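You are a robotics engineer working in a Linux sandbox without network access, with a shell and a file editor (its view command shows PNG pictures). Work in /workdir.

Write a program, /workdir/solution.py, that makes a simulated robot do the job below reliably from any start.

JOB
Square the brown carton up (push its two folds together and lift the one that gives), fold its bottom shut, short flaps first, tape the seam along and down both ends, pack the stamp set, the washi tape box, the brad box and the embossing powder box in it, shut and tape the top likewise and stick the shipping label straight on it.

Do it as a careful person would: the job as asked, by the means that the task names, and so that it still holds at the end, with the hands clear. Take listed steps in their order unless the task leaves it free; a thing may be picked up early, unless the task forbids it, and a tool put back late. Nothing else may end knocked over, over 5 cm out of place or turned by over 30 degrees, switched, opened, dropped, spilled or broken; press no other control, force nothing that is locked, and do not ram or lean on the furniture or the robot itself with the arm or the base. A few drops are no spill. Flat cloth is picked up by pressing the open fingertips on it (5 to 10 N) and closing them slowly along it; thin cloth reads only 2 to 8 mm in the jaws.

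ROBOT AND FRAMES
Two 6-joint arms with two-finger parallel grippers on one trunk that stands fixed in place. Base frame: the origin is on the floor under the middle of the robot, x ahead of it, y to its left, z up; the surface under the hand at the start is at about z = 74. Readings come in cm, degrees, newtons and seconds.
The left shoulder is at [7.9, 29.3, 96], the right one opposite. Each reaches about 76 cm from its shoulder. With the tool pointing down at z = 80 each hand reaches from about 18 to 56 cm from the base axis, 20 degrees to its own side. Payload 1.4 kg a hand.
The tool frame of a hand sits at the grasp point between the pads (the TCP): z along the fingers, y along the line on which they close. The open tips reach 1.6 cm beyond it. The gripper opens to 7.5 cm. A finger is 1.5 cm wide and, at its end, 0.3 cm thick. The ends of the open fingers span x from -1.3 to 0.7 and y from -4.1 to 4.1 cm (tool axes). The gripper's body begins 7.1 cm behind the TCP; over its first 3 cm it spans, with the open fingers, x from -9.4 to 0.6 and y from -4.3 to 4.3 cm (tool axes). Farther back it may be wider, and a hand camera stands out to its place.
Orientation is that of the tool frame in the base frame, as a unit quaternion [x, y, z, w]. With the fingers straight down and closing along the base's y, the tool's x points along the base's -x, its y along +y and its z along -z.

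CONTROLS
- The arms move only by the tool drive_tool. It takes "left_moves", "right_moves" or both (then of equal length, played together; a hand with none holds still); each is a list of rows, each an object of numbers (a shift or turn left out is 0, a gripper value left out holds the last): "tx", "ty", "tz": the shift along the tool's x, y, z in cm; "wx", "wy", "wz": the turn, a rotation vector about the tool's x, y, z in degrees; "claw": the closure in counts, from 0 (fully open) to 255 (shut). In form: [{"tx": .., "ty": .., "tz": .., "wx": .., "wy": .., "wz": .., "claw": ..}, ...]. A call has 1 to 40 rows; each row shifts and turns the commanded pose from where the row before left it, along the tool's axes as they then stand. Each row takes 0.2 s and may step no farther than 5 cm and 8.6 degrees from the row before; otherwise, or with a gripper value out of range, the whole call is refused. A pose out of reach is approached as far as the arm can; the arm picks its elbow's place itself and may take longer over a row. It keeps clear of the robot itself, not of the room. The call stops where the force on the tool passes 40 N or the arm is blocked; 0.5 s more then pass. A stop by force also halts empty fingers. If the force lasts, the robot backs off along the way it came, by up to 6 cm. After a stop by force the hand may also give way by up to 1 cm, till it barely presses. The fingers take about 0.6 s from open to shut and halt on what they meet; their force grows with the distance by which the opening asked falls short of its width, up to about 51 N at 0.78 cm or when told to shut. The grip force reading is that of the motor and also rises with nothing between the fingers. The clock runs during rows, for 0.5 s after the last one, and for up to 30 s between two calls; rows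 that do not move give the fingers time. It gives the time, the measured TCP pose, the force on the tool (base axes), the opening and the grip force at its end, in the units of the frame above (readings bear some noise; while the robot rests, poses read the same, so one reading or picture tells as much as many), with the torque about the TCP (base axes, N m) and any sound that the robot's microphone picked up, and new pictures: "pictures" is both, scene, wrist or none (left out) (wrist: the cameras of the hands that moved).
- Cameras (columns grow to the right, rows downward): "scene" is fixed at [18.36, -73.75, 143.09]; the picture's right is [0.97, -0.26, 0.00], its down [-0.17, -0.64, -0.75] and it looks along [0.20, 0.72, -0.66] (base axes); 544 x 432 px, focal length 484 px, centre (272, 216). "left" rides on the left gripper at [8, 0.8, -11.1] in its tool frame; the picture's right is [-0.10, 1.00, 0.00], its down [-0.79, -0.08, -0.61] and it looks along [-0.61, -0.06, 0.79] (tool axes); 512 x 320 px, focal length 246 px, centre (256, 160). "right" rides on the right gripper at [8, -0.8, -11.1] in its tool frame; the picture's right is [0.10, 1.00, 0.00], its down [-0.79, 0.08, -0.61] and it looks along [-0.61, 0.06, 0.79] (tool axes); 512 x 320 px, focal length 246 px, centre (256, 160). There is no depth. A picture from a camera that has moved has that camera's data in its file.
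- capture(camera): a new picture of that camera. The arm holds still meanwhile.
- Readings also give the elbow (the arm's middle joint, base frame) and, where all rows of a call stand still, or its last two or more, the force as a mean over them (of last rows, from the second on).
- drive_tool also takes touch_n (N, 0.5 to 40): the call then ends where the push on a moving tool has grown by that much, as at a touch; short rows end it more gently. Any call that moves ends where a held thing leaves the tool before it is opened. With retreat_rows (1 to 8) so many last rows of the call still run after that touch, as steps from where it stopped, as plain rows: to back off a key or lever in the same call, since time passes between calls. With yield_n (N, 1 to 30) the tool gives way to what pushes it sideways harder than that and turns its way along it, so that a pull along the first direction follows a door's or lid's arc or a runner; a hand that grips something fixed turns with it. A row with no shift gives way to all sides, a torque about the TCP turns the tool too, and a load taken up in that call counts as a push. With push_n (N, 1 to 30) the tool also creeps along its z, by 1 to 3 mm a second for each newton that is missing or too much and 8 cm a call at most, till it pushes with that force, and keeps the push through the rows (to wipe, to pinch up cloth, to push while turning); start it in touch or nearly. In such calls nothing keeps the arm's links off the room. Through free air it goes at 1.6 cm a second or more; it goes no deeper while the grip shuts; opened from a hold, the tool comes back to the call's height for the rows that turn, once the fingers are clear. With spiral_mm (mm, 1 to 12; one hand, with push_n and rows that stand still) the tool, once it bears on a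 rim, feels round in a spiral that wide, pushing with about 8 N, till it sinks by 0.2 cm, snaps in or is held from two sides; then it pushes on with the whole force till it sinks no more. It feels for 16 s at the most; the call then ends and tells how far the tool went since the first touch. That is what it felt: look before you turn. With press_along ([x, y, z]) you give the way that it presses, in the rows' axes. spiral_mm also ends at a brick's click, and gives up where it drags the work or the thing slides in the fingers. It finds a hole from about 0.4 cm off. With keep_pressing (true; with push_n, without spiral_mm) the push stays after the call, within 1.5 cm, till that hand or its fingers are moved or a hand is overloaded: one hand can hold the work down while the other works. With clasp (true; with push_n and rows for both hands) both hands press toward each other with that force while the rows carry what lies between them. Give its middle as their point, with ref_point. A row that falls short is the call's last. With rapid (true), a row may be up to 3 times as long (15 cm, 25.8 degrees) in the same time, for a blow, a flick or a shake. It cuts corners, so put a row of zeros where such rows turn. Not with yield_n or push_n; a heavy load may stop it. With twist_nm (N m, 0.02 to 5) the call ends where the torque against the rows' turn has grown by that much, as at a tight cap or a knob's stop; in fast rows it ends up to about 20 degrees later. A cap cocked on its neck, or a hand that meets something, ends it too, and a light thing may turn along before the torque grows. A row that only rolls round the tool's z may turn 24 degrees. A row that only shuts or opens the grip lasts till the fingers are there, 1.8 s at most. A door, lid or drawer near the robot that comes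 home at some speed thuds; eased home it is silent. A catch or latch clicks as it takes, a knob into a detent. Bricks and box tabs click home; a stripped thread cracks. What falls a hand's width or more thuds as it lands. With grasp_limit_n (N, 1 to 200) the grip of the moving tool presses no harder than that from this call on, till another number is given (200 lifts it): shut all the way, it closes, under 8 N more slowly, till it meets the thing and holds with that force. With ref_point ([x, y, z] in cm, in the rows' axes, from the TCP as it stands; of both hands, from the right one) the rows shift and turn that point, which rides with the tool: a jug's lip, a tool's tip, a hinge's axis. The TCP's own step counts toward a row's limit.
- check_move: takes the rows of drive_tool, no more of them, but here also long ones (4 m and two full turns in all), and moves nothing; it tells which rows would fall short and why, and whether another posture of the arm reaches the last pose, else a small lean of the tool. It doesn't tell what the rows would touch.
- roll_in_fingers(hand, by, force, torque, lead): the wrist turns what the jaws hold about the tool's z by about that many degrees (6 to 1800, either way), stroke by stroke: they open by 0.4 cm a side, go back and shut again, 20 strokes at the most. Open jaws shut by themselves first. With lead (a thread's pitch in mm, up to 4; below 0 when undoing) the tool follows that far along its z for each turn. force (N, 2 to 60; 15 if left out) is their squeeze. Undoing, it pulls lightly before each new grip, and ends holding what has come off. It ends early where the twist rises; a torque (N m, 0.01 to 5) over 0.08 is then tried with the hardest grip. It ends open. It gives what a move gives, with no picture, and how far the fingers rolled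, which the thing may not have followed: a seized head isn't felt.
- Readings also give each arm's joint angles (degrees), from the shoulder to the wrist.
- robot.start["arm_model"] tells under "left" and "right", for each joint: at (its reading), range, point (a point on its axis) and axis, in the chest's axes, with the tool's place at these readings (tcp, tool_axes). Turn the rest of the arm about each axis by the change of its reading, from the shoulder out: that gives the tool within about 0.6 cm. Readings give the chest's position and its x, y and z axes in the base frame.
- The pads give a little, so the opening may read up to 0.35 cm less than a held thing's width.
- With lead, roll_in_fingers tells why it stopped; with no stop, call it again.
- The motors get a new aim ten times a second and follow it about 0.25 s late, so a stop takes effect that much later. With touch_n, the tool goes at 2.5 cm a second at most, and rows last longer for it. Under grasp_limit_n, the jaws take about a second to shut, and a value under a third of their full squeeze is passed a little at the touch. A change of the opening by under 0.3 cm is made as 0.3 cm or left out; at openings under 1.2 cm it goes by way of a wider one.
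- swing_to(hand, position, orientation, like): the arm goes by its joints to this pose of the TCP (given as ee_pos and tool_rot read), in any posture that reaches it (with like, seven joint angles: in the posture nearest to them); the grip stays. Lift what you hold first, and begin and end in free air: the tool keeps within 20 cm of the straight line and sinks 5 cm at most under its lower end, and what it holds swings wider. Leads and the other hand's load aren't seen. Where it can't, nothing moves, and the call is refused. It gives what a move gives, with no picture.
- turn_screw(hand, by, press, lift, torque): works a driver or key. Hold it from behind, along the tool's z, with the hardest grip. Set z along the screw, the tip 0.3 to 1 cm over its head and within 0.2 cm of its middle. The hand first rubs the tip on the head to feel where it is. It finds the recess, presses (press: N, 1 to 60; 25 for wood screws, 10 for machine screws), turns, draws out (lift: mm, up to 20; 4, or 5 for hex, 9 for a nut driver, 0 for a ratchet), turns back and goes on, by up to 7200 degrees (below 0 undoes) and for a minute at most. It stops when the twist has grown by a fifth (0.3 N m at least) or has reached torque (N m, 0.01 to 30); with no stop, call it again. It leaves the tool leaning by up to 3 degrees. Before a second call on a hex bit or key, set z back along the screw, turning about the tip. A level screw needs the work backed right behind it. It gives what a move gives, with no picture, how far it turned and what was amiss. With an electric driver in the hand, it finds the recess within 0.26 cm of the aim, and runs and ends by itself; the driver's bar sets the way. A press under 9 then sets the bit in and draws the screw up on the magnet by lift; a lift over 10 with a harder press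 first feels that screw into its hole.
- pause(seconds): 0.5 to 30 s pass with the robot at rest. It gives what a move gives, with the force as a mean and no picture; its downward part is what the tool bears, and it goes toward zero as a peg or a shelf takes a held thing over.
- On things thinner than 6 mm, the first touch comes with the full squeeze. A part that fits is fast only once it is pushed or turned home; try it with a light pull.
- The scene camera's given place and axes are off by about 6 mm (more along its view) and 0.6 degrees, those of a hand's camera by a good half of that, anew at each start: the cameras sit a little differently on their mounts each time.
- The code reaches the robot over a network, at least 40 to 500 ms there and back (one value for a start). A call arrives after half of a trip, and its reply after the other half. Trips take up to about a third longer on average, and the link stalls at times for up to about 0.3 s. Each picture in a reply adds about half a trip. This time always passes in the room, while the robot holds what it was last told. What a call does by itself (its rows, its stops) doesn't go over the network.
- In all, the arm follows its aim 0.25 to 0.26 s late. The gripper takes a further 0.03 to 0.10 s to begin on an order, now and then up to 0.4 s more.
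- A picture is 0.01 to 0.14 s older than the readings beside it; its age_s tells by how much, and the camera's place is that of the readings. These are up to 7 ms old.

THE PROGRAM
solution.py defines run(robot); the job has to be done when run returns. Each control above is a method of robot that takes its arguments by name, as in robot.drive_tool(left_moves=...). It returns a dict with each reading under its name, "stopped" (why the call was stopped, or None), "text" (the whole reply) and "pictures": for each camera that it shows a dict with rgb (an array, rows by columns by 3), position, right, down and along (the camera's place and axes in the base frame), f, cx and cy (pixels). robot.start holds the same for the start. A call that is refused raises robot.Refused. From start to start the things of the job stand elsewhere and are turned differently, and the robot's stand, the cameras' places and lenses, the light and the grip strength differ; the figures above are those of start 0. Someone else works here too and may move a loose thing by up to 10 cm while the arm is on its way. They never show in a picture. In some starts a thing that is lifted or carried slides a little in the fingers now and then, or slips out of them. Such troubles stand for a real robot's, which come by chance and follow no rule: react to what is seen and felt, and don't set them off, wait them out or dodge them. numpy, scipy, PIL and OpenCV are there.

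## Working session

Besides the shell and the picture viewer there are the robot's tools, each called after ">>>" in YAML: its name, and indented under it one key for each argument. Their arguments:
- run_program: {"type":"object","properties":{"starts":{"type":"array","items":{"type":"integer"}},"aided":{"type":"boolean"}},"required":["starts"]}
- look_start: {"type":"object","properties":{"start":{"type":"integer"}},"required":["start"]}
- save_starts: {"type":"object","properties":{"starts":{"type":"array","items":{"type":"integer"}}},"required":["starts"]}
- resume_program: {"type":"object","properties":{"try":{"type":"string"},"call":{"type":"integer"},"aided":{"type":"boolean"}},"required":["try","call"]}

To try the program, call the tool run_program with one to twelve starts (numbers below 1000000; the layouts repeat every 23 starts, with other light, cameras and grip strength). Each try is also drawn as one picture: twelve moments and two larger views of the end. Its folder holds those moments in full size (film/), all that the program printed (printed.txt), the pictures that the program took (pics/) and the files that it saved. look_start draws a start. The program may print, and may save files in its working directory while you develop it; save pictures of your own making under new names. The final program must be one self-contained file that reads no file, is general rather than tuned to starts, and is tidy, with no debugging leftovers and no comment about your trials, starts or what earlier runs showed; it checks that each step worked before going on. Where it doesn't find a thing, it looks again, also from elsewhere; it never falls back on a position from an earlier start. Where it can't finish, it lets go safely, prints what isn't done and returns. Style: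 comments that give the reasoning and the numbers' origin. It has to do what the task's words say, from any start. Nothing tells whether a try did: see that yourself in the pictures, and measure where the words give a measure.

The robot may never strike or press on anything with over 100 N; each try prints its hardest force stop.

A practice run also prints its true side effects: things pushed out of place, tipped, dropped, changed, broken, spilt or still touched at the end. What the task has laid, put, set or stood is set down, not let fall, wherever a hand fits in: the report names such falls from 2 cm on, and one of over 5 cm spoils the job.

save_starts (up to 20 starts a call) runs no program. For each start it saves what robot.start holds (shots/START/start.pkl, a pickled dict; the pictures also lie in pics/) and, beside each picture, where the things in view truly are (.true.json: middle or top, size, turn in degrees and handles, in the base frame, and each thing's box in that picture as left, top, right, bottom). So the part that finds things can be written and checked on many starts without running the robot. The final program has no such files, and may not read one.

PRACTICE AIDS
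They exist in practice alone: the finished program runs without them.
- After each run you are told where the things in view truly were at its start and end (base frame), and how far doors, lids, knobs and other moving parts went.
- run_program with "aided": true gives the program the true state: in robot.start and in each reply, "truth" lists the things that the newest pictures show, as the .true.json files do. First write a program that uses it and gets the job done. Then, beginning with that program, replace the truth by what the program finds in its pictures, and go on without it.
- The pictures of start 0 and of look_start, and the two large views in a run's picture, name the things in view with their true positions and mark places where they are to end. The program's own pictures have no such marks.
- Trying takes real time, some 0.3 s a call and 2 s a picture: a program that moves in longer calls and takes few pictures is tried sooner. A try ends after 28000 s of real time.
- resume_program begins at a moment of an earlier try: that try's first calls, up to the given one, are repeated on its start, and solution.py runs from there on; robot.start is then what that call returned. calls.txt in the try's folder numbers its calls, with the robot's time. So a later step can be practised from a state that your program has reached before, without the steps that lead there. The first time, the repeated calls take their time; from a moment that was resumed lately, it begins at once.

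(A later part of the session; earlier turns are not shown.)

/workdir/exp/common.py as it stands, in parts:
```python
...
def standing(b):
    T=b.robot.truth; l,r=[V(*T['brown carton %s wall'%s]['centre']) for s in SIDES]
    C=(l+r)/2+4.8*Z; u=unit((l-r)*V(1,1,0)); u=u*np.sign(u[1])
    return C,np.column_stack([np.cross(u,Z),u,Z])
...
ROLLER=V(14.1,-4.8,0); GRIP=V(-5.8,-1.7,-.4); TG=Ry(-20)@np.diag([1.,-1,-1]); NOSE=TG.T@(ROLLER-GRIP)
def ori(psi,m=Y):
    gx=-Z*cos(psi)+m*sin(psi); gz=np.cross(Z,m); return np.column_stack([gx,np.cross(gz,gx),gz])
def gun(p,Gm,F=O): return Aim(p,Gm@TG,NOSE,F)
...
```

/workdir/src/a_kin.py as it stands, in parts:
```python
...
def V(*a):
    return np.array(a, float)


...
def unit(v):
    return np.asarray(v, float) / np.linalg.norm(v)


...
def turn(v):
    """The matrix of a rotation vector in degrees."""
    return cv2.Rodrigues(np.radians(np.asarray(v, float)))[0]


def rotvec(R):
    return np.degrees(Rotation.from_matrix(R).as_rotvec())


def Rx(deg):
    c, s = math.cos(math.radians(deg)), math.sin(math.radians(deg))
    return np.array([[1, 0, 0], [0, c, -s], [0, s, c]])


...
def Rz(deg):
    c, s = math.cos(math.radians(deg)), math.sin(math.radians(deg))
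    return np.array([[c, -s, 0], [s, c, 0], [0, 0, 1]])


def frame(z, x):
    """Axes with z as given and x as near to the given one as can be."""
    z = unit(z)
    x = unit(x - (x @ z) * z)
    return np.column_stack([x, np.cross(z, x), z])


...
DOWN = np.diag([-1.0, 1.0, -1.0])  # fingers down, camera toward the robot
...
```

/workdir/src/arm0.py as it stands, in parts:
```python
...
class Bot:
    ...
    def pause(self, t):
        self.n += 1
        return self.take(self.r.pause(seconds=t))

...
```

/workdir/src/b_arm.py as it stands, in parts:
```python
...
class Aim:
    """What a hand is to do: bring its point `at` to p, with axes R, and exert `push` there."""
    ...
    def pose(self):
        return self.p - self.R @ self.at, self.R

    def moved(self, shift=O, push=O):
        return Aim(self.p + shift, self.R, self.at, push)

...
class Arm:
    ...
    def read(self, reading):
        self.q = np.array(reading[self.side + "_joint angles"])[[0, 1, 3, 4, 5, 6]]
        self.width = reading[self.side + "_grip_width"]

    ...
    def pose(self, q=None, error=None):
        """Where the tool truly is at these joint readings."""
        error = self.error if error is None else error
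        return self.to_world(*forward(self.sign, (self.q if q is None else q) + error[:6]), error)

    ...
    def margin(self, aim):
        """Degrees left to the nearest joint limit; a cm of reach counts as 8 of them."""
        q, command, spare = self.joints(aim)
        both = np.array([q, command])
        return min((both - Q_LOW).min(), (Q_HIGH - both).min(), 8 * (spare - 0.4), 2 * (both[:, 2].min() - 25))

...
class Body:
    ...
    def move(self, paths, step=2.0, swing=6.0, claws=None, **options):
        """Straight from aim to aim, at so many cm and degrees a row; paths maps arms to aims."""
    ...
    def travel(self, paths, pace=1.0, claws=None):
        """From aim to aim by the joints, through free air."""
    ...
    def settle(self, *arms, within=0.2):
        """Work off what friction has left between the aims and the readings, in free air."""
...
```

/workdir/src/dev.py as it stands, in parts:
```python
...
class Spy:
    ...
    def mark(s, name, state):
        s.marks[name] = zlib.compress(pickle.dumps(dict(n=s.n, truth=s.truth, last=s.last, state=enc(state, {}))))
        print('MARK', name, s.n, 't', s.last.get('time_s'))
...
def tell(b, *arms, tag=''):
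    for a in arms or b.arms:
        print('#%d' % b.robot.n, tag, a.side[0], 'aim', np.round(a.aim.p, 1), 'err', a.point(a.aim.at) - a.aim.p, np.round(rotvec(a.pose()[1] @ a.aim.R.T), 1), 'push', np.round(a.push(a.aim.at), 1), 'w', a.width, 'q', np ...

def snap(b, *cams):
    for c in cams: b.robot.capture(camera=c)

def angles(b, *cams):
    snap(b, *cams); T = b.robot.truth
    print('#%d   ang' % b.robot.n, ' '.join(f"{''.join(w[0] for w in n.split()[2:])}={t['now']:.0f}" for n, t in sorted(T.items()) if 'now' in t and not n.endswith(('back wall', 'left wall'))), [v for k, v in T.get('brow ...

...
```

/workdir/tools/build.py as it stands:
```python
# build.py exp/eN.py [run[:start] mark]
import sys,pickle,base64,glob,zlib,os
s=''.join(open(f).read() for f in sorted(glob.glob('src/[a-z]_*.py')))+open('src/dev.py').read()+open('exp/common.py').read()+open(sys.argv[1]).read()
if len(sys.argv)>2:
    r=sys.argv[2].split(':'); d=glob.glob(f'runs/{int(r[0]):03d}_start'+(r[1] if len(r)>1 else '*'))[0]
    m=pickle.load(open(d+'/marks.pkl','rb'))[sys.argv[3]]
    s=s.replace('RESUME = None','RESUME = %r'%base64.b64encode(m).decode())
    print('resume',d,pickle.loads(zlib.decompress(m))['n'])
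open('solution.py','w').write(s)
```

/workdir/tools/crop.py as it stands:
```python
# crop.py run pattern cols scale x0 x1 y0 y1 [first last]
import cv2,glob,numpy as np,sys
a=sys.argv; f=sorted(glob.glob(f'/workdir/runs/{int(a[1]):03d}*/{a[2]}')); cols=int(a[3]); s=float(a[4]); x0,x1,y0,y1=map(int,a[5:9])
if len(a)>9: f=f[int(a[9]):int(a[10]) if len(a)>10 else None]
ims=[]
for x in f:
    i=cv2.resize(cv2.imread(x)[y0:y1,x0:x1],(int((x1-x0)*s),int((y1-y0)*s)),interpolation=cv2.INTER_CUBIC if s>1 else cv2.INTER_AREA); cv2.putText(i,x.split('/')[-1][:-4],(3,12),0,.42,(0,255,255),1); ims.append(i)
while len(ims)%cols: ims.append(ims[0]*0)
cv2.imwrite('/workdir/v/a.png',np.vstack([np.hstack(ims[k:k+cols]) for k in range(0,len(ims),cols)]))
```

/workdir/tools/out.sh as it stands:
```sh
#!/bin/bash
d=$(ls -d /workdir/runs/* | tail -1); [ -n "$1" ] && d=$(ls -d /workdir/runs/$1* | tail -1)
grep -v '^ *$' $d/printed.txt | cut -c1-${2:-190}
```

```bash
cd /workdir && cat >> exp/common.py <<'E'
def truenose(b):
    global NOSE
    R=b.right; t=b.robot.truth['red tape gun']; c=V(*t['centre']); p,Rt=R.pose(); gz=(Rt@TG.T)[:,2]
    h=unit(V(*t['handles'][0])-c); gz=unit(gz-(gz@h)*h); gx=turn(-(180+10.3)*gz)@h
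    Gm=np.column_stack([gx,np.cross(gz,gx),gz]); n=Rt.T@(c+Gm@ROLLER-p)
    print('nose',n,'nominal',TG.T@(ROLLER-GRIP),'turn',rotvec((Rt@TG.T).T@Gm)); NOSE=n
E
cat > exp/e15.py <<'E'
def main(b):
    L,R=b.arms
    C,G=standing(b); m=G[:,1]; truenose(b)
    def P(y,z,psi,F=O): return gun(C+G@V(0,y,z),ori(psi,m),F)
    w=-10.35-1.2
    b.move({R:P(w-2,-6,20)}); b.settle(R); snap(b,'scene'); truenose(b)
    b.move({R:P(w,-6,20)},step=.5); b.move({R:P(w,-6,20,4*m)},step=.5); tell(b); angles(b,'scene')
    b.robot.pause(seconds=1)
    b.move({R:P(w,-3,20,4*m+1*Z)},step=.5); tell(b); angles(b,'scene')
    b.move({R:P(w,0,20,3*m+1*Z)},step=.5); tell(b); angles(b,'scene','left')
    b.move({R:[P(w+.35,1.2,20,2*m-2*Z),P(w+1.2,1.55,20,m-4*Z),P(w+3,1.55,15,m-5*Z)]},step=.5); tell(b); angles(b,'scene','left')
    b.robot.mark('corner',b)
    b.move({R:P(w+8,1.55,5,m-5*Z)},step=.5); tell(b); angles(b,'scene','left','right')
    print(list(b.robot.truth))
    b.robot.mark('top',b)
E
python tools/build.py exp/e15.py 48 ready && python tools/dry.py 13 | grep '!!\|MARK\|apart\|Error\|nose' | cut -c1-200
```

```text
resume runs/048_start13 139
nose [18.13  3.28  7.37] nominal [18.84  3.1   6.43] turn [ 0.07 -0.37  1.17]
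nose [9.95 4.27 5.17] nominal [18.84  3.1   6.43] turn [ 0.17 -1.21 -4.35]
MARK corner 156 t 238.0
MARK top 160 t 238.0
```

>>> resume_program:
  try: "048_start13"
  call: 139
  aided: true

```text
start 13: the program ran to its end; ended at 262 s after 21 calls; force stops 0; side effects: order box back bottom is still touched; order box front bottom is still touched; tape gun is still touched; picture: runs/049_start13/film.png
truly, at the start (base frame, cm): brown carton middle [36.8, -6.3, 74.2], turned -91.0 degrees; stamp set middle [31.6, 10.8, 75.5], turned -42.0 degrees; brown carton inside top [32.6, -6.2, 81.3], turned -91.0 degrees; washi tape box middle [28.4, 20.3, 75.9], turned 1.0 degrees; brad box middle [46.5, 8.0, 75.2], turned 86.0 degrees; embossing powder box middle [46.3, 18.0, 75.7], turned 12.0 degrees; shipping label middle [56.2, 17.2, 81.5], turned -87.0 degrees; brown carton left bottom flap middle [28.9, -3.1, 74.8], turned to 0.0 degrees (shut 90.0, open 0.0); brown carton front bottom flap middle [28.4, -6.1, 74.2], turned to 0.0 degrees (shut 90.0, open 0.0); brown carton back bottom flap middle [28.1, -20.1, 75.1], turned to 0.0 degrees (shut 90.0, open 0.0); brown carton left wall middle [36.9, -3.3, 74.8], turned to 2.0 degrees (shut 90.0, open 0.0); brown carton right bottom flap middle [28.4, -23.1, 74.4], turned to -0.0 degrees (shut 90.0, open 0.0); brown carton back wall middle [36.5, -20.3, 75.1], turned to 178.0 degrees (shut 90.0, open 0.0); brown carton right wall middle [36.4, -23.3, 74.4], turned to 2.0 degrees (shut 90.0, open 0.0); brown carton left top flap middle [44.9, -3.5, 74.8], turned to 0.0 degrees (shut 90.0, open 0.0); brown carton front top flap middle [45.2, -6.5, 74.2], turned to 0.0 degrees (shut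 90.0, open 0.0)
truly, at the end (base frame, cm): brown carton middle [28.0, -10.6, 85.9], turned -88.0 degrees; stamp set middle [31.6, 10.8, 75.5], turned -42.0 degrees; brown carton inside top [35.2, -10.4, 90.1], turned -88.0 degrees; washi tape box middle [28.4, 20.3, 75.9], turned 1.0 degrees; embossing powder box middle [46.3, 18.0, 75.7], turned 12.0 degrees; shipping label middle [56.2, 17.2, 81.5], turned -87.0 degrees; brown carton left bottom flap middle [34.8, -4.1, 89.7], turned to 99.8 degrees (shut 90.0, open 0.0); brown carton left wall middle [34.9, -0.6, 85.9], turned to 87.2 degrees (shut 90.0, open 0.0); brown carton back bottom flap middle [38.8, -11.0, 90.8], turned to 88.8 degrees (shut 90.0, open 0.0); red tape gun middle [35.5, -20.2, 105.9], turned 102.0 degrees; brown carton front bottom flap middle [31.6, -10.5, 90.7], turned to 90.6 degrees (shut 90.0, open 0.0); brown carton back wall middle [42.4, -10.9, 85.9], turned to 92.8 degrees (shut 90.0, open 0.0); brown carton right bottom flap middle [35.6, -17.4, 89.8], turned to 98.6 degrees (shut 90.0, open 0.0); brown carton back top flap middle [42.5, -10.9, 77.5], turned to -1.5 degrees (shut 90.0, open 0.0); brown carton front top flap middle [28.3, -10.6, 77.5], turned to 3.7 degrees (shut 90.0, open 0.0); brown carton right wall middle [35.5, -20.9, 85.9], turned to 87.2 degrees (shut 90.0, open 0.0)
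truly, parts that move: brown carton left bottom flap turns from 90 (shut) to 0 (open) degrees: 0 at the start, 0 to 99.9 on the way, 99.8 at the end; brown carton front bottom flap turns from 90 (shut) to 0 (open) degrees: 0 at the start, -1.4 to 90.6 on the way, 90.6 at the end; brown carton back bottom flap turns from 90 (shut) to 0 (open) degrees: 0 at the start, -1.4 to 88.8 on the way, 88.8 at the end; brown carton left wall turns from 90 (shut) to 0 (open) degrees: 2 at the start, 2 to 88.8 on the way, 87.2 at the end; brown carton right bottom flap turns from 90 (shut) to 0 (open) degrees: -0 at the start, -0 to 98.7 on the way, 98.6 at the end; brown carton back wall turns from 90 (shut) to 0 (open) degrees: 178 at the start, 91.2 to 178 on the way, 92.8 at the end; brown carton right wall turns from 90 (shut) to 0 (open) degrees: 2 at the start, 2 to 88.8 on the way, 87.2 at the end; brown carton left top flap turns from 90 (shut) to 0 (open) degrees: 0 at the start, 0 to 1.3 on the way, 1.2 at the end
, -10.6, 85.9], -88.0, 90]
MARK corner 156 t 256.7
   >>#157 ['heard: rip, rip']
#157  l aim [35.9 -4.9 91. ] err [ 0.56  0.61 -0.88] [ 1.8 -1.8  0.4] push [ -1.9   1.3 -10.1] w 3.51 q [ 44  19  99  27  64 -37]
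#157  r aim [ 35.4 -14.3  92.2] err [-0.12  0.5  -0.25] [0.3 0.5 0.4] push [-0.8  0.3 -3.7] w 2.18 q [ 28 -30 122  26 112  13]
#160   ang bbf=89 btf=-2 fbf=91 ftf=4 lbf=100 ltf=1 rbf=99 rtf=-0 rw=87 [[28.0, -10.6, 85.9], -88.0, 90]
['brown carton', 'stamp set', 'brown carton inside', 'washi tape box', 'brad box', 'embossing powder box', 'shipping label', 'brown carton left bottom flap', 'brown carton front bottom flap', 'brown carton back bottom flap', 'brown carton left wall', 'brown carton right bottom flap', 'brown carton back wall', 'brown carton right wall', 'brown carton left top flap', 'brown carton front top flap', 'brown carton right top flap', 'brown carton back top flap', 'red tape gun', 'label feeder', 'folded purple t-shirt', 'carton leaflet']
MARK top 160 t 260.4
```

```bash
cd /workdir && tools/out.sh 049 130 | sed 's/ lbf.*rw=/ rw=/' | head -24; python tools/crop.py 49 'pics/*scene.png' 3 1.5 200 480 100 330
```

```text
nose [18.13  3.28  7.37] nominal [18.84  3.1   6.43] turn [ 0.07 -0.37  1.17]
nose [18.14  3.53  7.44] nominal [18.84  3.1   6.43] turn [ 0.02 -0.1   0.34]
#146  l aim [35.9 -4.9 91. ] err [ 0.63  0.6  -0.87] [ 1.8 -2.   0.4] push [ -2.    1.3 -10. ] w 3.57 q [ 44  19  99  26  65 -37]
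#146  r aim [ 35.6 -22.3  84.7] err [0.38 0.26 0.69] [ 0.1 -1.1  0.3] push [-1.   3.3  0.4] w 2.18 q [-17 -34 146   4  66  10]
#147   ang bbf=88 btf=-1 fbf=91 ftf=4 rw=87 [[28.0, -10.7, 85.9], -88.0, 90]
   >>#149 ['heard: rip']
#149  l aim [35.9 -4.9 91. ] err [ 0.63  0.6  -0.87] [ 1.8 -2.   0.4] push [ -2.    1.3 -10. ] w 3.57 q [ 44  19  99  26  65 -37]
#149  r aim [ 35.6 -22.3  87.7] err [0.19 0.3  0.7 ] [ 0.1 -1.1  0.3] push [-0.2  3.8  0.6] w 2.18 q [-17 -35 140  11  66  10]
#150   ang bbf=88 btf=-1 fbf=91 ftf=4 rw=87 [[28.0, -10.6, 85.9], -88.0, 90]
#151  l aim [35.9 -4.9 91. ] err [ 0.6   0.63 -0.89] [ 1.8 -2.   0.4] push [ -1.9   1.3 -10. ] w 3.57 q [ 44  19  99  27  65 -37]
#151  r aim [ 35.6 -22.3  90.7] err [0.46 0.98 1.39] [ 1.3 -2.2  0.5] push [-1.5  1.5  0.8] w 2.18 q [-17 -36 133  17  65  12]
#153   ang bbf=88 btf=-1 fbf=91 ftf=4 rw=87 [[28.0, -10.6, 85.9], -88.0, 90]
   >>#154 ['heard: rip']
#154  l aim [35.9 -4.9 91. ] err [ 0.57  0.61 -0.88] [ 1.8 -1.9  0.4] push [ -1.9   1.3 -10.1] w 3.51 q [ 44  19  99  27  64 -37]
#154  r aim [ 35.5 -19.3  92.2] err [-0.41  0.36 -0.12] [0.1 0.2 0.5] push [-0.7  0.2 -3.7] w 2.18 q [ -1 -37 129  24  82  11]
#156   ang bbf=89 btf=-1 fbf=91 ftf=4 rw=87 [[28.0, -10.6, 85.9], -88.0, 90]
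MARK corner 156 t 256.7
   >>#157 ['heard: rip, rip']
#157  l aim [35.9 -4.9 91. ] err [ 0.56  0.61 -0.88] [ 1.8 -1.8  0.4] push [ -1.9   1.3 -10.1] w 3.51 q [ 44  19  99  27  64 -37]
#157  r aim [ 35.4 -14.3  92.2] err [-0.12  0.5  -0.25] [0.3 0.5 0.4] push [-0.8  0.3 -3.7] w 2.18 q [ 28 -30 122  26 112  13]
#160   ang bbf=89 btf=-2 fbf=91 ftf=4 rw=87 [[28.0, -10.6, 85.9], -88.0, 90]
['brown carton', 'stamp set', 'brown carton inside', 'washi tape box', 'brad box', 'embossing powder box', 'shipping label', 'brow
MARK top 160 t 260.4
```

View /workdir/v/a.png

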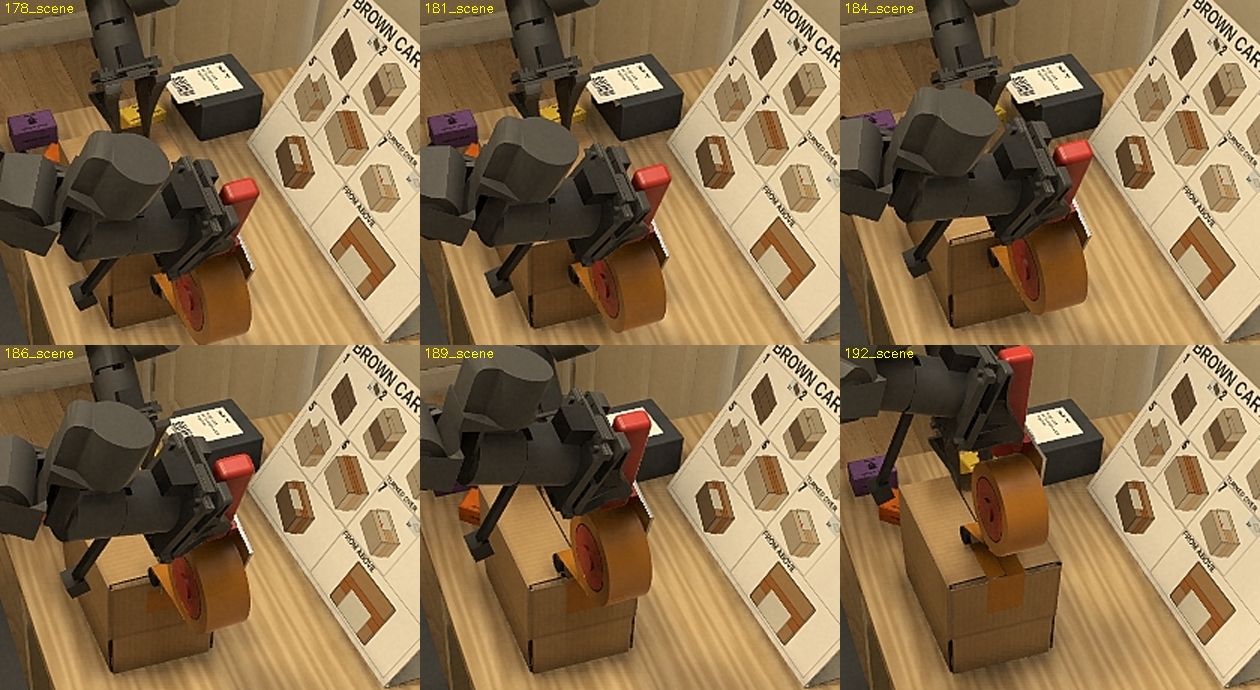

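```bash
cd /workdir && cat > exp/e16.py <<'E'
def main(b):
    L,R=b.arms
    C,G=standing(b); m=G[:,1]; truenose(b)
    def P(y,z,psi,F=O): return gun(C+G@V(0,y,z),ori(psi,m),F)
    b.move({L:[L.aim.moved(),L.aim.moved(4*Z+3*Y)]},step=1); angles(b,'scene')
    look=Aim(V(45,28,92),frame(V(-.45,-.75,-.5),V(0,0,-1)),O); print(L.margin(look))
    b.travel({L:Aim(V(42,26,94),Rz(-10)@Rx(-50)@Rz(-90)@DOWN)}); snap(b,'left')
    w=10.35+1.2
    b.move({R:P(3,1.55,-20,m-5*Z)},step=.7,swing=3); tell(b,R); angles(b,'scene','left')
    b.move({R:P(9,1.55,-42,m-5*Z)},step=.7,swing=3); tell(b,R); angles(b,'scene','left')
    b.robot.mark('end',b)
    b.move({R:[P(w-1.2,1.55,-45,m-4*Z),P(w-.35,1.2,-45,-3*Z),P(w,.2,-45,-2*Z)]},step=.5); tell(b,R); angles(b,'scene','left')
    b.move({R:P(w-.2,-3,-45,-Z)},step=.5); tell(b,R); angles(b,'left')
    b.move({R:P(w-.4,-6,-45,-Z)},step=.5); tell(b,R); angles(b,'scene','left')
    b.robot.mark('down',b)
    for psi in (-35,-25,-15):
        b.move({R:P(w,-6.3,psi,-Z)},step=.5,swing=3); tell(b,R); angles(b,'left')
    b.move({R:P(w+4,-6.3,-15)},step=.5,swing=3); tell(b,R); angles(b,'scene','left')
E
python tools/build.py exp/e16.py 49 top && python tools/dry.py 13 | grep -v ang | cut -c1-150
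```

```text
resume runs/049_start13 160
nose [17.93  3.17  7.14] nominal [18.84  3.1   6.43] turn [ 0.06 -0.33  0.48]
-32.97530859555236
!! margin left 0.6 [ -12.   30.   81.   87.   44. -117.]
#165  r aim [35.1 -7.8 92.2] err [-0.02  1.77 -0.29] [2.3 0.1 0.7] push [ 0.5  0.2 -4.9] w 2.18 q [ 59   2  94  38 147  14]
#168  r aim [34.9 -1.8 92.2] err [ 0.04  2.85 -1.29] [ 5.1 -0.3  0.5] push [ 0.1 -0.3 -4.4] w 2.18 q [ 70  45  39  71 161  18]
MARK end 170 t 260.4
!! margin right 0.0 [ 71.  59.  15.  86. 165.  17.]
#171  r aim [34.9  0.8 90.9] err [ 0.19 -1.57  0.85] [-0.7 -2.4 -0.5] push [-0.3 -1.1 -4.9] w 2.18 q [ 71  60  15  86 166  17]
!! margin right 0.0 [ 71.  60.  15.  86. 166.  17.]
#174  r aim [34.9  0.6 87.7] err [ 0.57 -1.36  2.85] [-2.1 -3.1 -0.7] push [-0.1 -1.1 -5. ] w 2.18 q [ 72  57  24  80 167  16]
#176  r aim [34.9  0.4 84.7] err [ 0.6  -1.24  2.83] [-1.9 -3.1 -0.7] push [-0.1 -1.  -4.9] w 2.18 q [ 72  52  42  68 167  16]
MARK down 178 t 260.4
#179  r aim [34.9  0.8 84.4] err [ 0.75 -0.75  1.97] [-0.1 -2.3 -1.1] push [-0.6 -0.1 -3.3] w 2.18 q [ 69  37  64  52 162  18]
#181  r aim [34.9  0.8 84.4] err [ 0.9  -0.27  1.75] [ 0.8 -2.3 -1.1] push [-0.4 -0.  -3.5] w 2.18 q [ 67  24  81  39 157  20]
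#183  r aim [34.9  0.8 84.4] err [1.09 0.32 1.76] [ 1.8 -2.4 -1.1] push [-0.2  0.1 -3.7] w 2.18 q [ 64  12  95  28 151  22]
#185  r aim [34.7  4.8 84.4] err [1.38 0.22 2.24] [ 1.2 -3.4 -1.7] push [ 0.5  0.3 -4.8] w 2.18 q [ 67  21  82  36 155  26]
                                                                                                                                                      
```

```bash
cd /workdir && python - <<'E'
s=open('exp/e16.py').read()
s=s.replace("    look=Aim(V(45,28,92),frame(V(-.45,-.75,-.5),V(0,0,-1)),O); print(L.margin(look))\n","")
s=s.replace("Aim(V(42,26,94),Rz(-10)@Rx(-50)@Rz(-90)@DOWN)","Aim(V(52,24,88),Rz(-25)@Rx(-55)@Rz(-80)@DOWN)")
s=s.replace("P(3,1.55,-20,","P(3,1.55,-10,").replace("P(9,1.55,-42,","P(9,1.55,-25,").replace("P(w-1.2,1.55,-45,m-4*Z),P(w-.35,1.2,-45,-3*Z),P(w,.2,-45,-2*Z)","P(w-1.2,1.55,-28,m-4*Z),P(w-.35,1.2,-31,-3*Z),P(w,.2,-35,-Z)")
s=s.replace("-3,-45,","-3,-39,").replace("-6,-45,","-6,-42,")
open('exp/e16.py','w').write(s)
E
python tools/build.py exp/e16.py 49 top && python tools/dry.py 13 | grep -v ang | cut -c1-150
```

```text
resume runs/049_start13 160
nose [17.93  3.17  7.14] nominal [18.84  3.1   6.43] turn [ 0.06 -0.33  0.48]
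!! margin left 0.0 [  -6.   77.   15.   86.   45. -117.]
#165  r aim [35.1 -7.8 92.2] err [-0.21  1.09 -0.25] [1.  0.5 0.7] push [ 0.6  0.4 -4.9] w 2.18 q [ 54  -8 103  34 139  16]
#168  r aim [34.9 -1.8 92.2] err [-0.05  2.16 -0.5 ] [3.1 0.  0.6] push [ 0.3  0.1 -4.7] w 2.18 q [ 66  21  70  51 153  19]
MARK end 170 t 260.4
#171  r aim [34.9  0.8 90.9] err [ 0.61 -1.33  2.06] [-2.  -2.6 -1. ] push [ 0.4 -0.3 -5. ] w 2.18 q [ 70  41  42  69 163  17]
#174  r aim [34.9  0.6 87.7] err [ 0.6  -1.38  1.85] [-2.6 -2.6 -0.9] push [-0.2 -0.6 -4.7] w 2.18 q [ 70  44  47  65 165  17]
#176  r aim [34.9  0.4 84.7] err [ 0.59 -1.41  2.  ] [-2.8 -2.7 -0.8] push [-0.3 -0.7 -4.6] w 2.18 q [ 71  47  50  62 166  16]
MARK down 178 t 260.4
#179  r aim [34.9  0.8 84.4] err [ 0.75 -0.75  1.97] [-0.1 -2.3 -1.1] push [-0.6 -0.1 -3.3] w 2.18 q [ 69  37  64  52 162  18]
#181  r aim [34.9  0.8 84.4] err [ 0.9  -0.27  1.75] [ 0.8 -2.3 -1.1] push [-0.4 -0.  -3.5] w 2.18 q [ 67  24  81  39 157  20]
#183  r aim [34.9  0.8 84.4] err [1.09 0.32 1.76] [ 1.8 -2.4 -1.1] push [-0.2  0.1 -3.7] w 2.18 q [ 64  12  95  28 151  22]
#185  r aim [34.7  4.8 84.4] err [1.38 0.22 2.24] [ 1.2 -3.4 -1.7] push [ 0.5  0.3 -4.8] w 2.18 q [ 67  21  82  36 155  26]
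                                                                                                                                                      
```

```bash
cd /workdir && sed -i 's/Aim(V(52,24,88),Rz(-25)@Rx(-55)@Rz(-80)@DOWN)/Aim(V(47,21,88),Rz(-20)@Rx(-48)@Rz(-70)@DOWN)/' exp/e16.py && python tools/build.py exp/e16.py 49 top && python tools/dry.py 13 | grep '!!'
```

```text
resume runs/049_start13 160
!! margin left 0.6 [  -2.   50.   61.   87.   46. -100.]
```

>>> resume_program:
  try: "049_start13"
  call: 160
  aided: true

```text
start 13: the program ran to its end; ended at 293 s after 27 calls; force stops 0; side effects: tape gun is still touched; picture: runs/050_start13/film.png
truly, at the start (base frame, cm): brown carton middle [36.8, -6.3, 74.2], turned -91.0 degrees; stamp set middle [31.6, 10.8, 75.5], turned -42.0 degrees; brown carton inside top [32.6, -6.2, 81.3], turned -91.0 degrees; washi tape box middle [28.4, 20.3, 75.9], turned 1.0 degrees; brad box middle [46.5, 8.0, 75.2], turned 86.0 degrees; embossing powder box middle [46.3, 18.0, 75.7], turned 12.0 degrees; shipping label middle [56.2, 17.2, 81.5], turned -87.0 degrees; brown carton left bottom flap middle [28.9, -3.1, 74.8], turned to 0.0 degrees (shut 90.0, open 0.0); brown carton front bottom flap middle [28.4, -6.1, 74.2], turned to 0.0 degrees (shut 90.0, open 0.0); brown carton back bottom flap middle [28.1, -20.1, 75.1], turned to 0.0 degrees (shut 90.0, open 0.0); brown carton left wall middle [36.9, -3.3, 74.8], turned to 2.0 degrees (shut 90.0, open 0.0); brown carton right bottom flap middle [28.4, -23.1, 74.4], turned to -0.0 degrees (shut 90.0, open 0.0); brown carton back wall middle [36.5, -20.3, 75.1], turned to 178.0 degrees (shut 90.0, open 0.0); brown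 carton right wall middle [36.4, -23.3, 74.4], turned to 2.0 degrees (shut 90.0, open 0.0); brown carton left top flap middle [44.9, -3.5, 74.8], turned to 0.0 degrees (shut 90.0, open 0.0); brown carton front top flap middle [45.2, -6.5, 74.2], turned to 0.0 degrees (shut 90.0, open 0.0)
truly, at the end (base frame, cm): brown carton middle [28.3, -14.0, 85.9], turned -86.0 degrees; stamp set middle [31.6, 10.8, 75.5], turned -42.0 degrees; brown carton inside top [35.4, -13.5, 90.1], turned -86.0 degrees; washi tape box middle [28.4, 20.3, 75.9], turned 1.0 degrees; brad box middle [46.5, 8.0, 75.2], turned 86.0 degrees; embossing powder box middle [46.3, 18.0, 75.7], turned 12.0 degrees; shipping label middle [56.2, 17.2, 81.5], turned -87.0 degrees; red tape gun middle [34.7, 4.0, 99.6], turned -90.0 degrees; label feeder middle [58.8, 17.3, 77.7], turned -87.0 degrees; brown carton left wall middle [34.7, -3.6, 85.9], turned to 87.2 degrees (shut 90.0, open 0.0); brown carton front bottom flap middle [31.8, -13.7, 90.7], turned to 90.5 degrees (shut 90.0, open 0.0); brown carton back bottom flap middle [39.1, -13.9, 90.8], turned to 88.8 degrees (shut 90.0, open 0.0); brown carton left top flap middle [34.7, -3.7, 77.9], turned to 1.2 degrees (shut 90.0, open 0.0); brown carton back wall middle [42.6, -13.6, 85.9], turned to 92.8 degrees (shut 90.0, open 0.0); brown carton right bottom flap middle [36.1, -20.4, 89.8], turned to 98.6 degrees (shut 90.0, open 0.0); brown carton front top flap middle [28.3, -14.0, 77.5], turned to 1.4 degrees (shut 90.0, open 0.0)
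truly, parts that move: brown carton left bottom flap turns from 90 (shut) to 0 (open) degrees: 0 at the start, 0 to 99.8 on the way, 99.8 at the end; brown carton front bottom flap turns from 90 (shut) to 0 (open) degrees: 0 at the start, 0 to 90.6 on the way, 90.5 at the end; brown carton back bottom flap turns from 90 (shut) to 0 (open) degrees: 0 at the start, 0 to 88.8 on the way, 88.8 at the end; brown carton left wall turns from 90 (shut) to 0 (open) degrees: 2 at the start, 2 to 87.2 on the way, 87.2 at the end; brown carton right bottom flap turns from 90 (shut) to 0 (open) degrees: -0 at the start, -0 to 98.7 on the way, 98.6 at the end; brown carton back wall turns from 90 (shut) to 0 (open) degrees: 178 at the start, 92.8 to 178 on the way, 92.8 at the end; brown carton right wall turns from 90 (shut) to 0 (open) degrees: 2 at the start, 2 to 87.2 on the way, 87.2 at the end; brown carton left top flap turns from 90 (shut) to 0 (open) degrees: 0 at the start, 0 to 1.2 on the way, 1.2 at the end
[[28.3, -10.8, 85.9], -88.0, 90]
MARK down 178 t 283.2
#179  r aim [34.9  0.8 84.4] err [-0.03  0.8  -0.57] [1.4 0.  0.2] push [-0.3 -0.6 -0.7] w 2.18 q [ 70  38  64  51 159  20]
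#180   ang bbf=89 btf=0 fbf=90 ftf=2 lbf=100 ltf=1 rbf=99 rtf=-0 rw=87 [[28.2, -11.2, 85.9], -87.0, 90]
#181  r aim [34.9  0.8 84.4] err [-0.04  1.01 -0.42] [ 1.4 -0.1  0.4] push [ 0.  -0.7 -1.3] w 2.18 q [ 67  25  81  39 155  21]
#182   ang bbf=89 btf=0 fbf=90 ftf=1 lbf=100 ltf=1 rbf=99 rtf=-0 rw=87 [[28.2, -12.2, 85.9], -86.0, 90]
#183  r aim [34.9  0.8 84.4] err [-0.08  0.8  -0.11] [0.7 0.1 0.5] push [ 0.5 -0.3 -1.4] w 2.18 q [ 64  14  95  29 149  23]
#184   ang bbf=89 btf=0 fbf=90 ftf=1 lbf=100 ltf=1 rbf=99 rtf=-0 rw=87 [[28.3, -14.0, 85.9], -86.0, 90]
   >>#185 ['heard: snap']
#185  r aim [34.7  4.8 84.4] err [-0.08  0.34  0.31] [ 0.5 -0.   0.3] push [ 0.6 -0.1 -0.6] w 2.18 q [ 67  22  83  37 151  26]
#187   ang bbf=89 btf=0 fbf=90 ftf=1 lbf=100 ltf=1 rbf=99 rtf=-0 rw=87 [[28.3, -14.0, 85.9], -86.0, 90]
```

```bash
cd /workdir && tools/out.sh 050 130 | sed 's/ lbf.*rw=/ rw=/' | head -34; python tools/crop.py 50 'pics/*left.png' 3 .9 0 512 0 320
```

```text
nose [17.93  3.17  7.14] nominal [18.84  3.1   6.43] turn [ 0.06 -0.33  0.48]
#162   ang bbf=89 btf=-1 fbf=91 ftf=3 rw=87 [[28.1, -10.6, 85.9], -88.0, 90]
   >>#165 ['heard: rip, rip']
#165  r aim [35.1 -7.8 92.2] err [0.13 1.15 0.04] [ 1.7 -0.5  0.6] push [-0.1  0.4 -5.4] w 2.18 q [ 54  -9 104  32 140  16]
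#167   ang bbf=89 btf=-1 fbf=90 ftf=2 rw=87 [[28.2, -10.6, 85.9], -88.0, 90]
   >>#168 ['heard: rip']
#168  r aim [34.9 -1.8 92.2] err [-0.2   1.98 -0.71] [3.  0.3 0.7] push [ 0.1  0.1 -4.1] w 2.18 q [ 66  20  71  51 153  20]
#170   ang bbf=89 btf=-1 fbf=90 ftf=2 rw=87 [[28.3, -10.7, 85.9], -88.0, 90]
MARK end 170 t 274.5
#171  r aim [34.9  0.8 90.9] err [-0.13  0.51 -0.21] [0.5 0.6 0.8] push [ 0.4 -0.5 -1.5] w 2.18 q [ 69  41  44  68 159  18]
#173   ang bbf=89 btf=0 fbf=90 ftf=2 rw=87 [[28.3, -10.7, 85.9], -88.0, 90]
#174  r aim [34.9  0.6 87.7] err [-0.25  0.48 -0.6 ] [0.3 1.  0.4] push [ 0.6  0.3 -0.1] w 2.18 q [ 70  46  46  66 160  19]
#175   ang bbf=89 btf=0 fbf=90 ftf=2 rw=87 [[28.3, -10.7, 85.9], -88.0, 90]
#176  r aim [34.9  0.4 84.7] err [ 0.01  0.91 -0.34] [1.5 0.4 0.5] push [ 0.  -0.6 -1. ] w 2.18 q [ 71  48  50  61 162  18]
#178   ang bbf=89 btf=0 fbf=90 ftf=2 rw=87 [[28.3, -10.8, 85.9], -88.0, 90]
MARK down 178 t 283.2
#179  r aim [34.9  0.8 84.4] err [-0.03  0.8  -0.57] [1.4 0.  0.2] push [-0.3 -0.6 -0.7] w 2.18 q [ 70  38  64  51 159  20]
#180   ang bbf=89 btf=0 fbf=90 ftf=2 rw=87 [[28.2, -11.2, 85.9], -87.0, 90]
#181  r aim [34.9  0.8 84.4] err [-0.04  1.01 -0.42] [ 1.4 -0.1  0.4] push [ 0.  -0.7 -1.3] w 2.18 q [ 67  25  81  39 155  21]
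#182   ang bbf=89 btf=0 fbf=90 ftf=1 rw=87 [[28.2, -12.2, 85.9], -86.0, 90]
#183  r aim [34.9  0.8 84.4] err [-0.08  0.8  -0.11] [0.7 0.1 0.5] push [ 0.5 -0.3 -1.4] w 2.18 q [ 64  14  95  29 149  23]
#184   ang bbf=89 btf=0 fbf=90 ftf=1 rw=87 [[28.3, -14.0, 85.9], -86.0, 90]
   >>#185 ['heard: snap']
#185  r aim [34.7  4.8 84.4] err [-0.08  0.34  0.31] [ 0.5 -0.   0.3] push [ 0.6 -0.1 -0.6] w 2.18 q [ 67  22  83  37 151  26]
#187   ang bbf=89 btf=0 fbf=90 ftf=1 rw=87 [[28.3, -14.0, 85.9], -86.0, 90]
```

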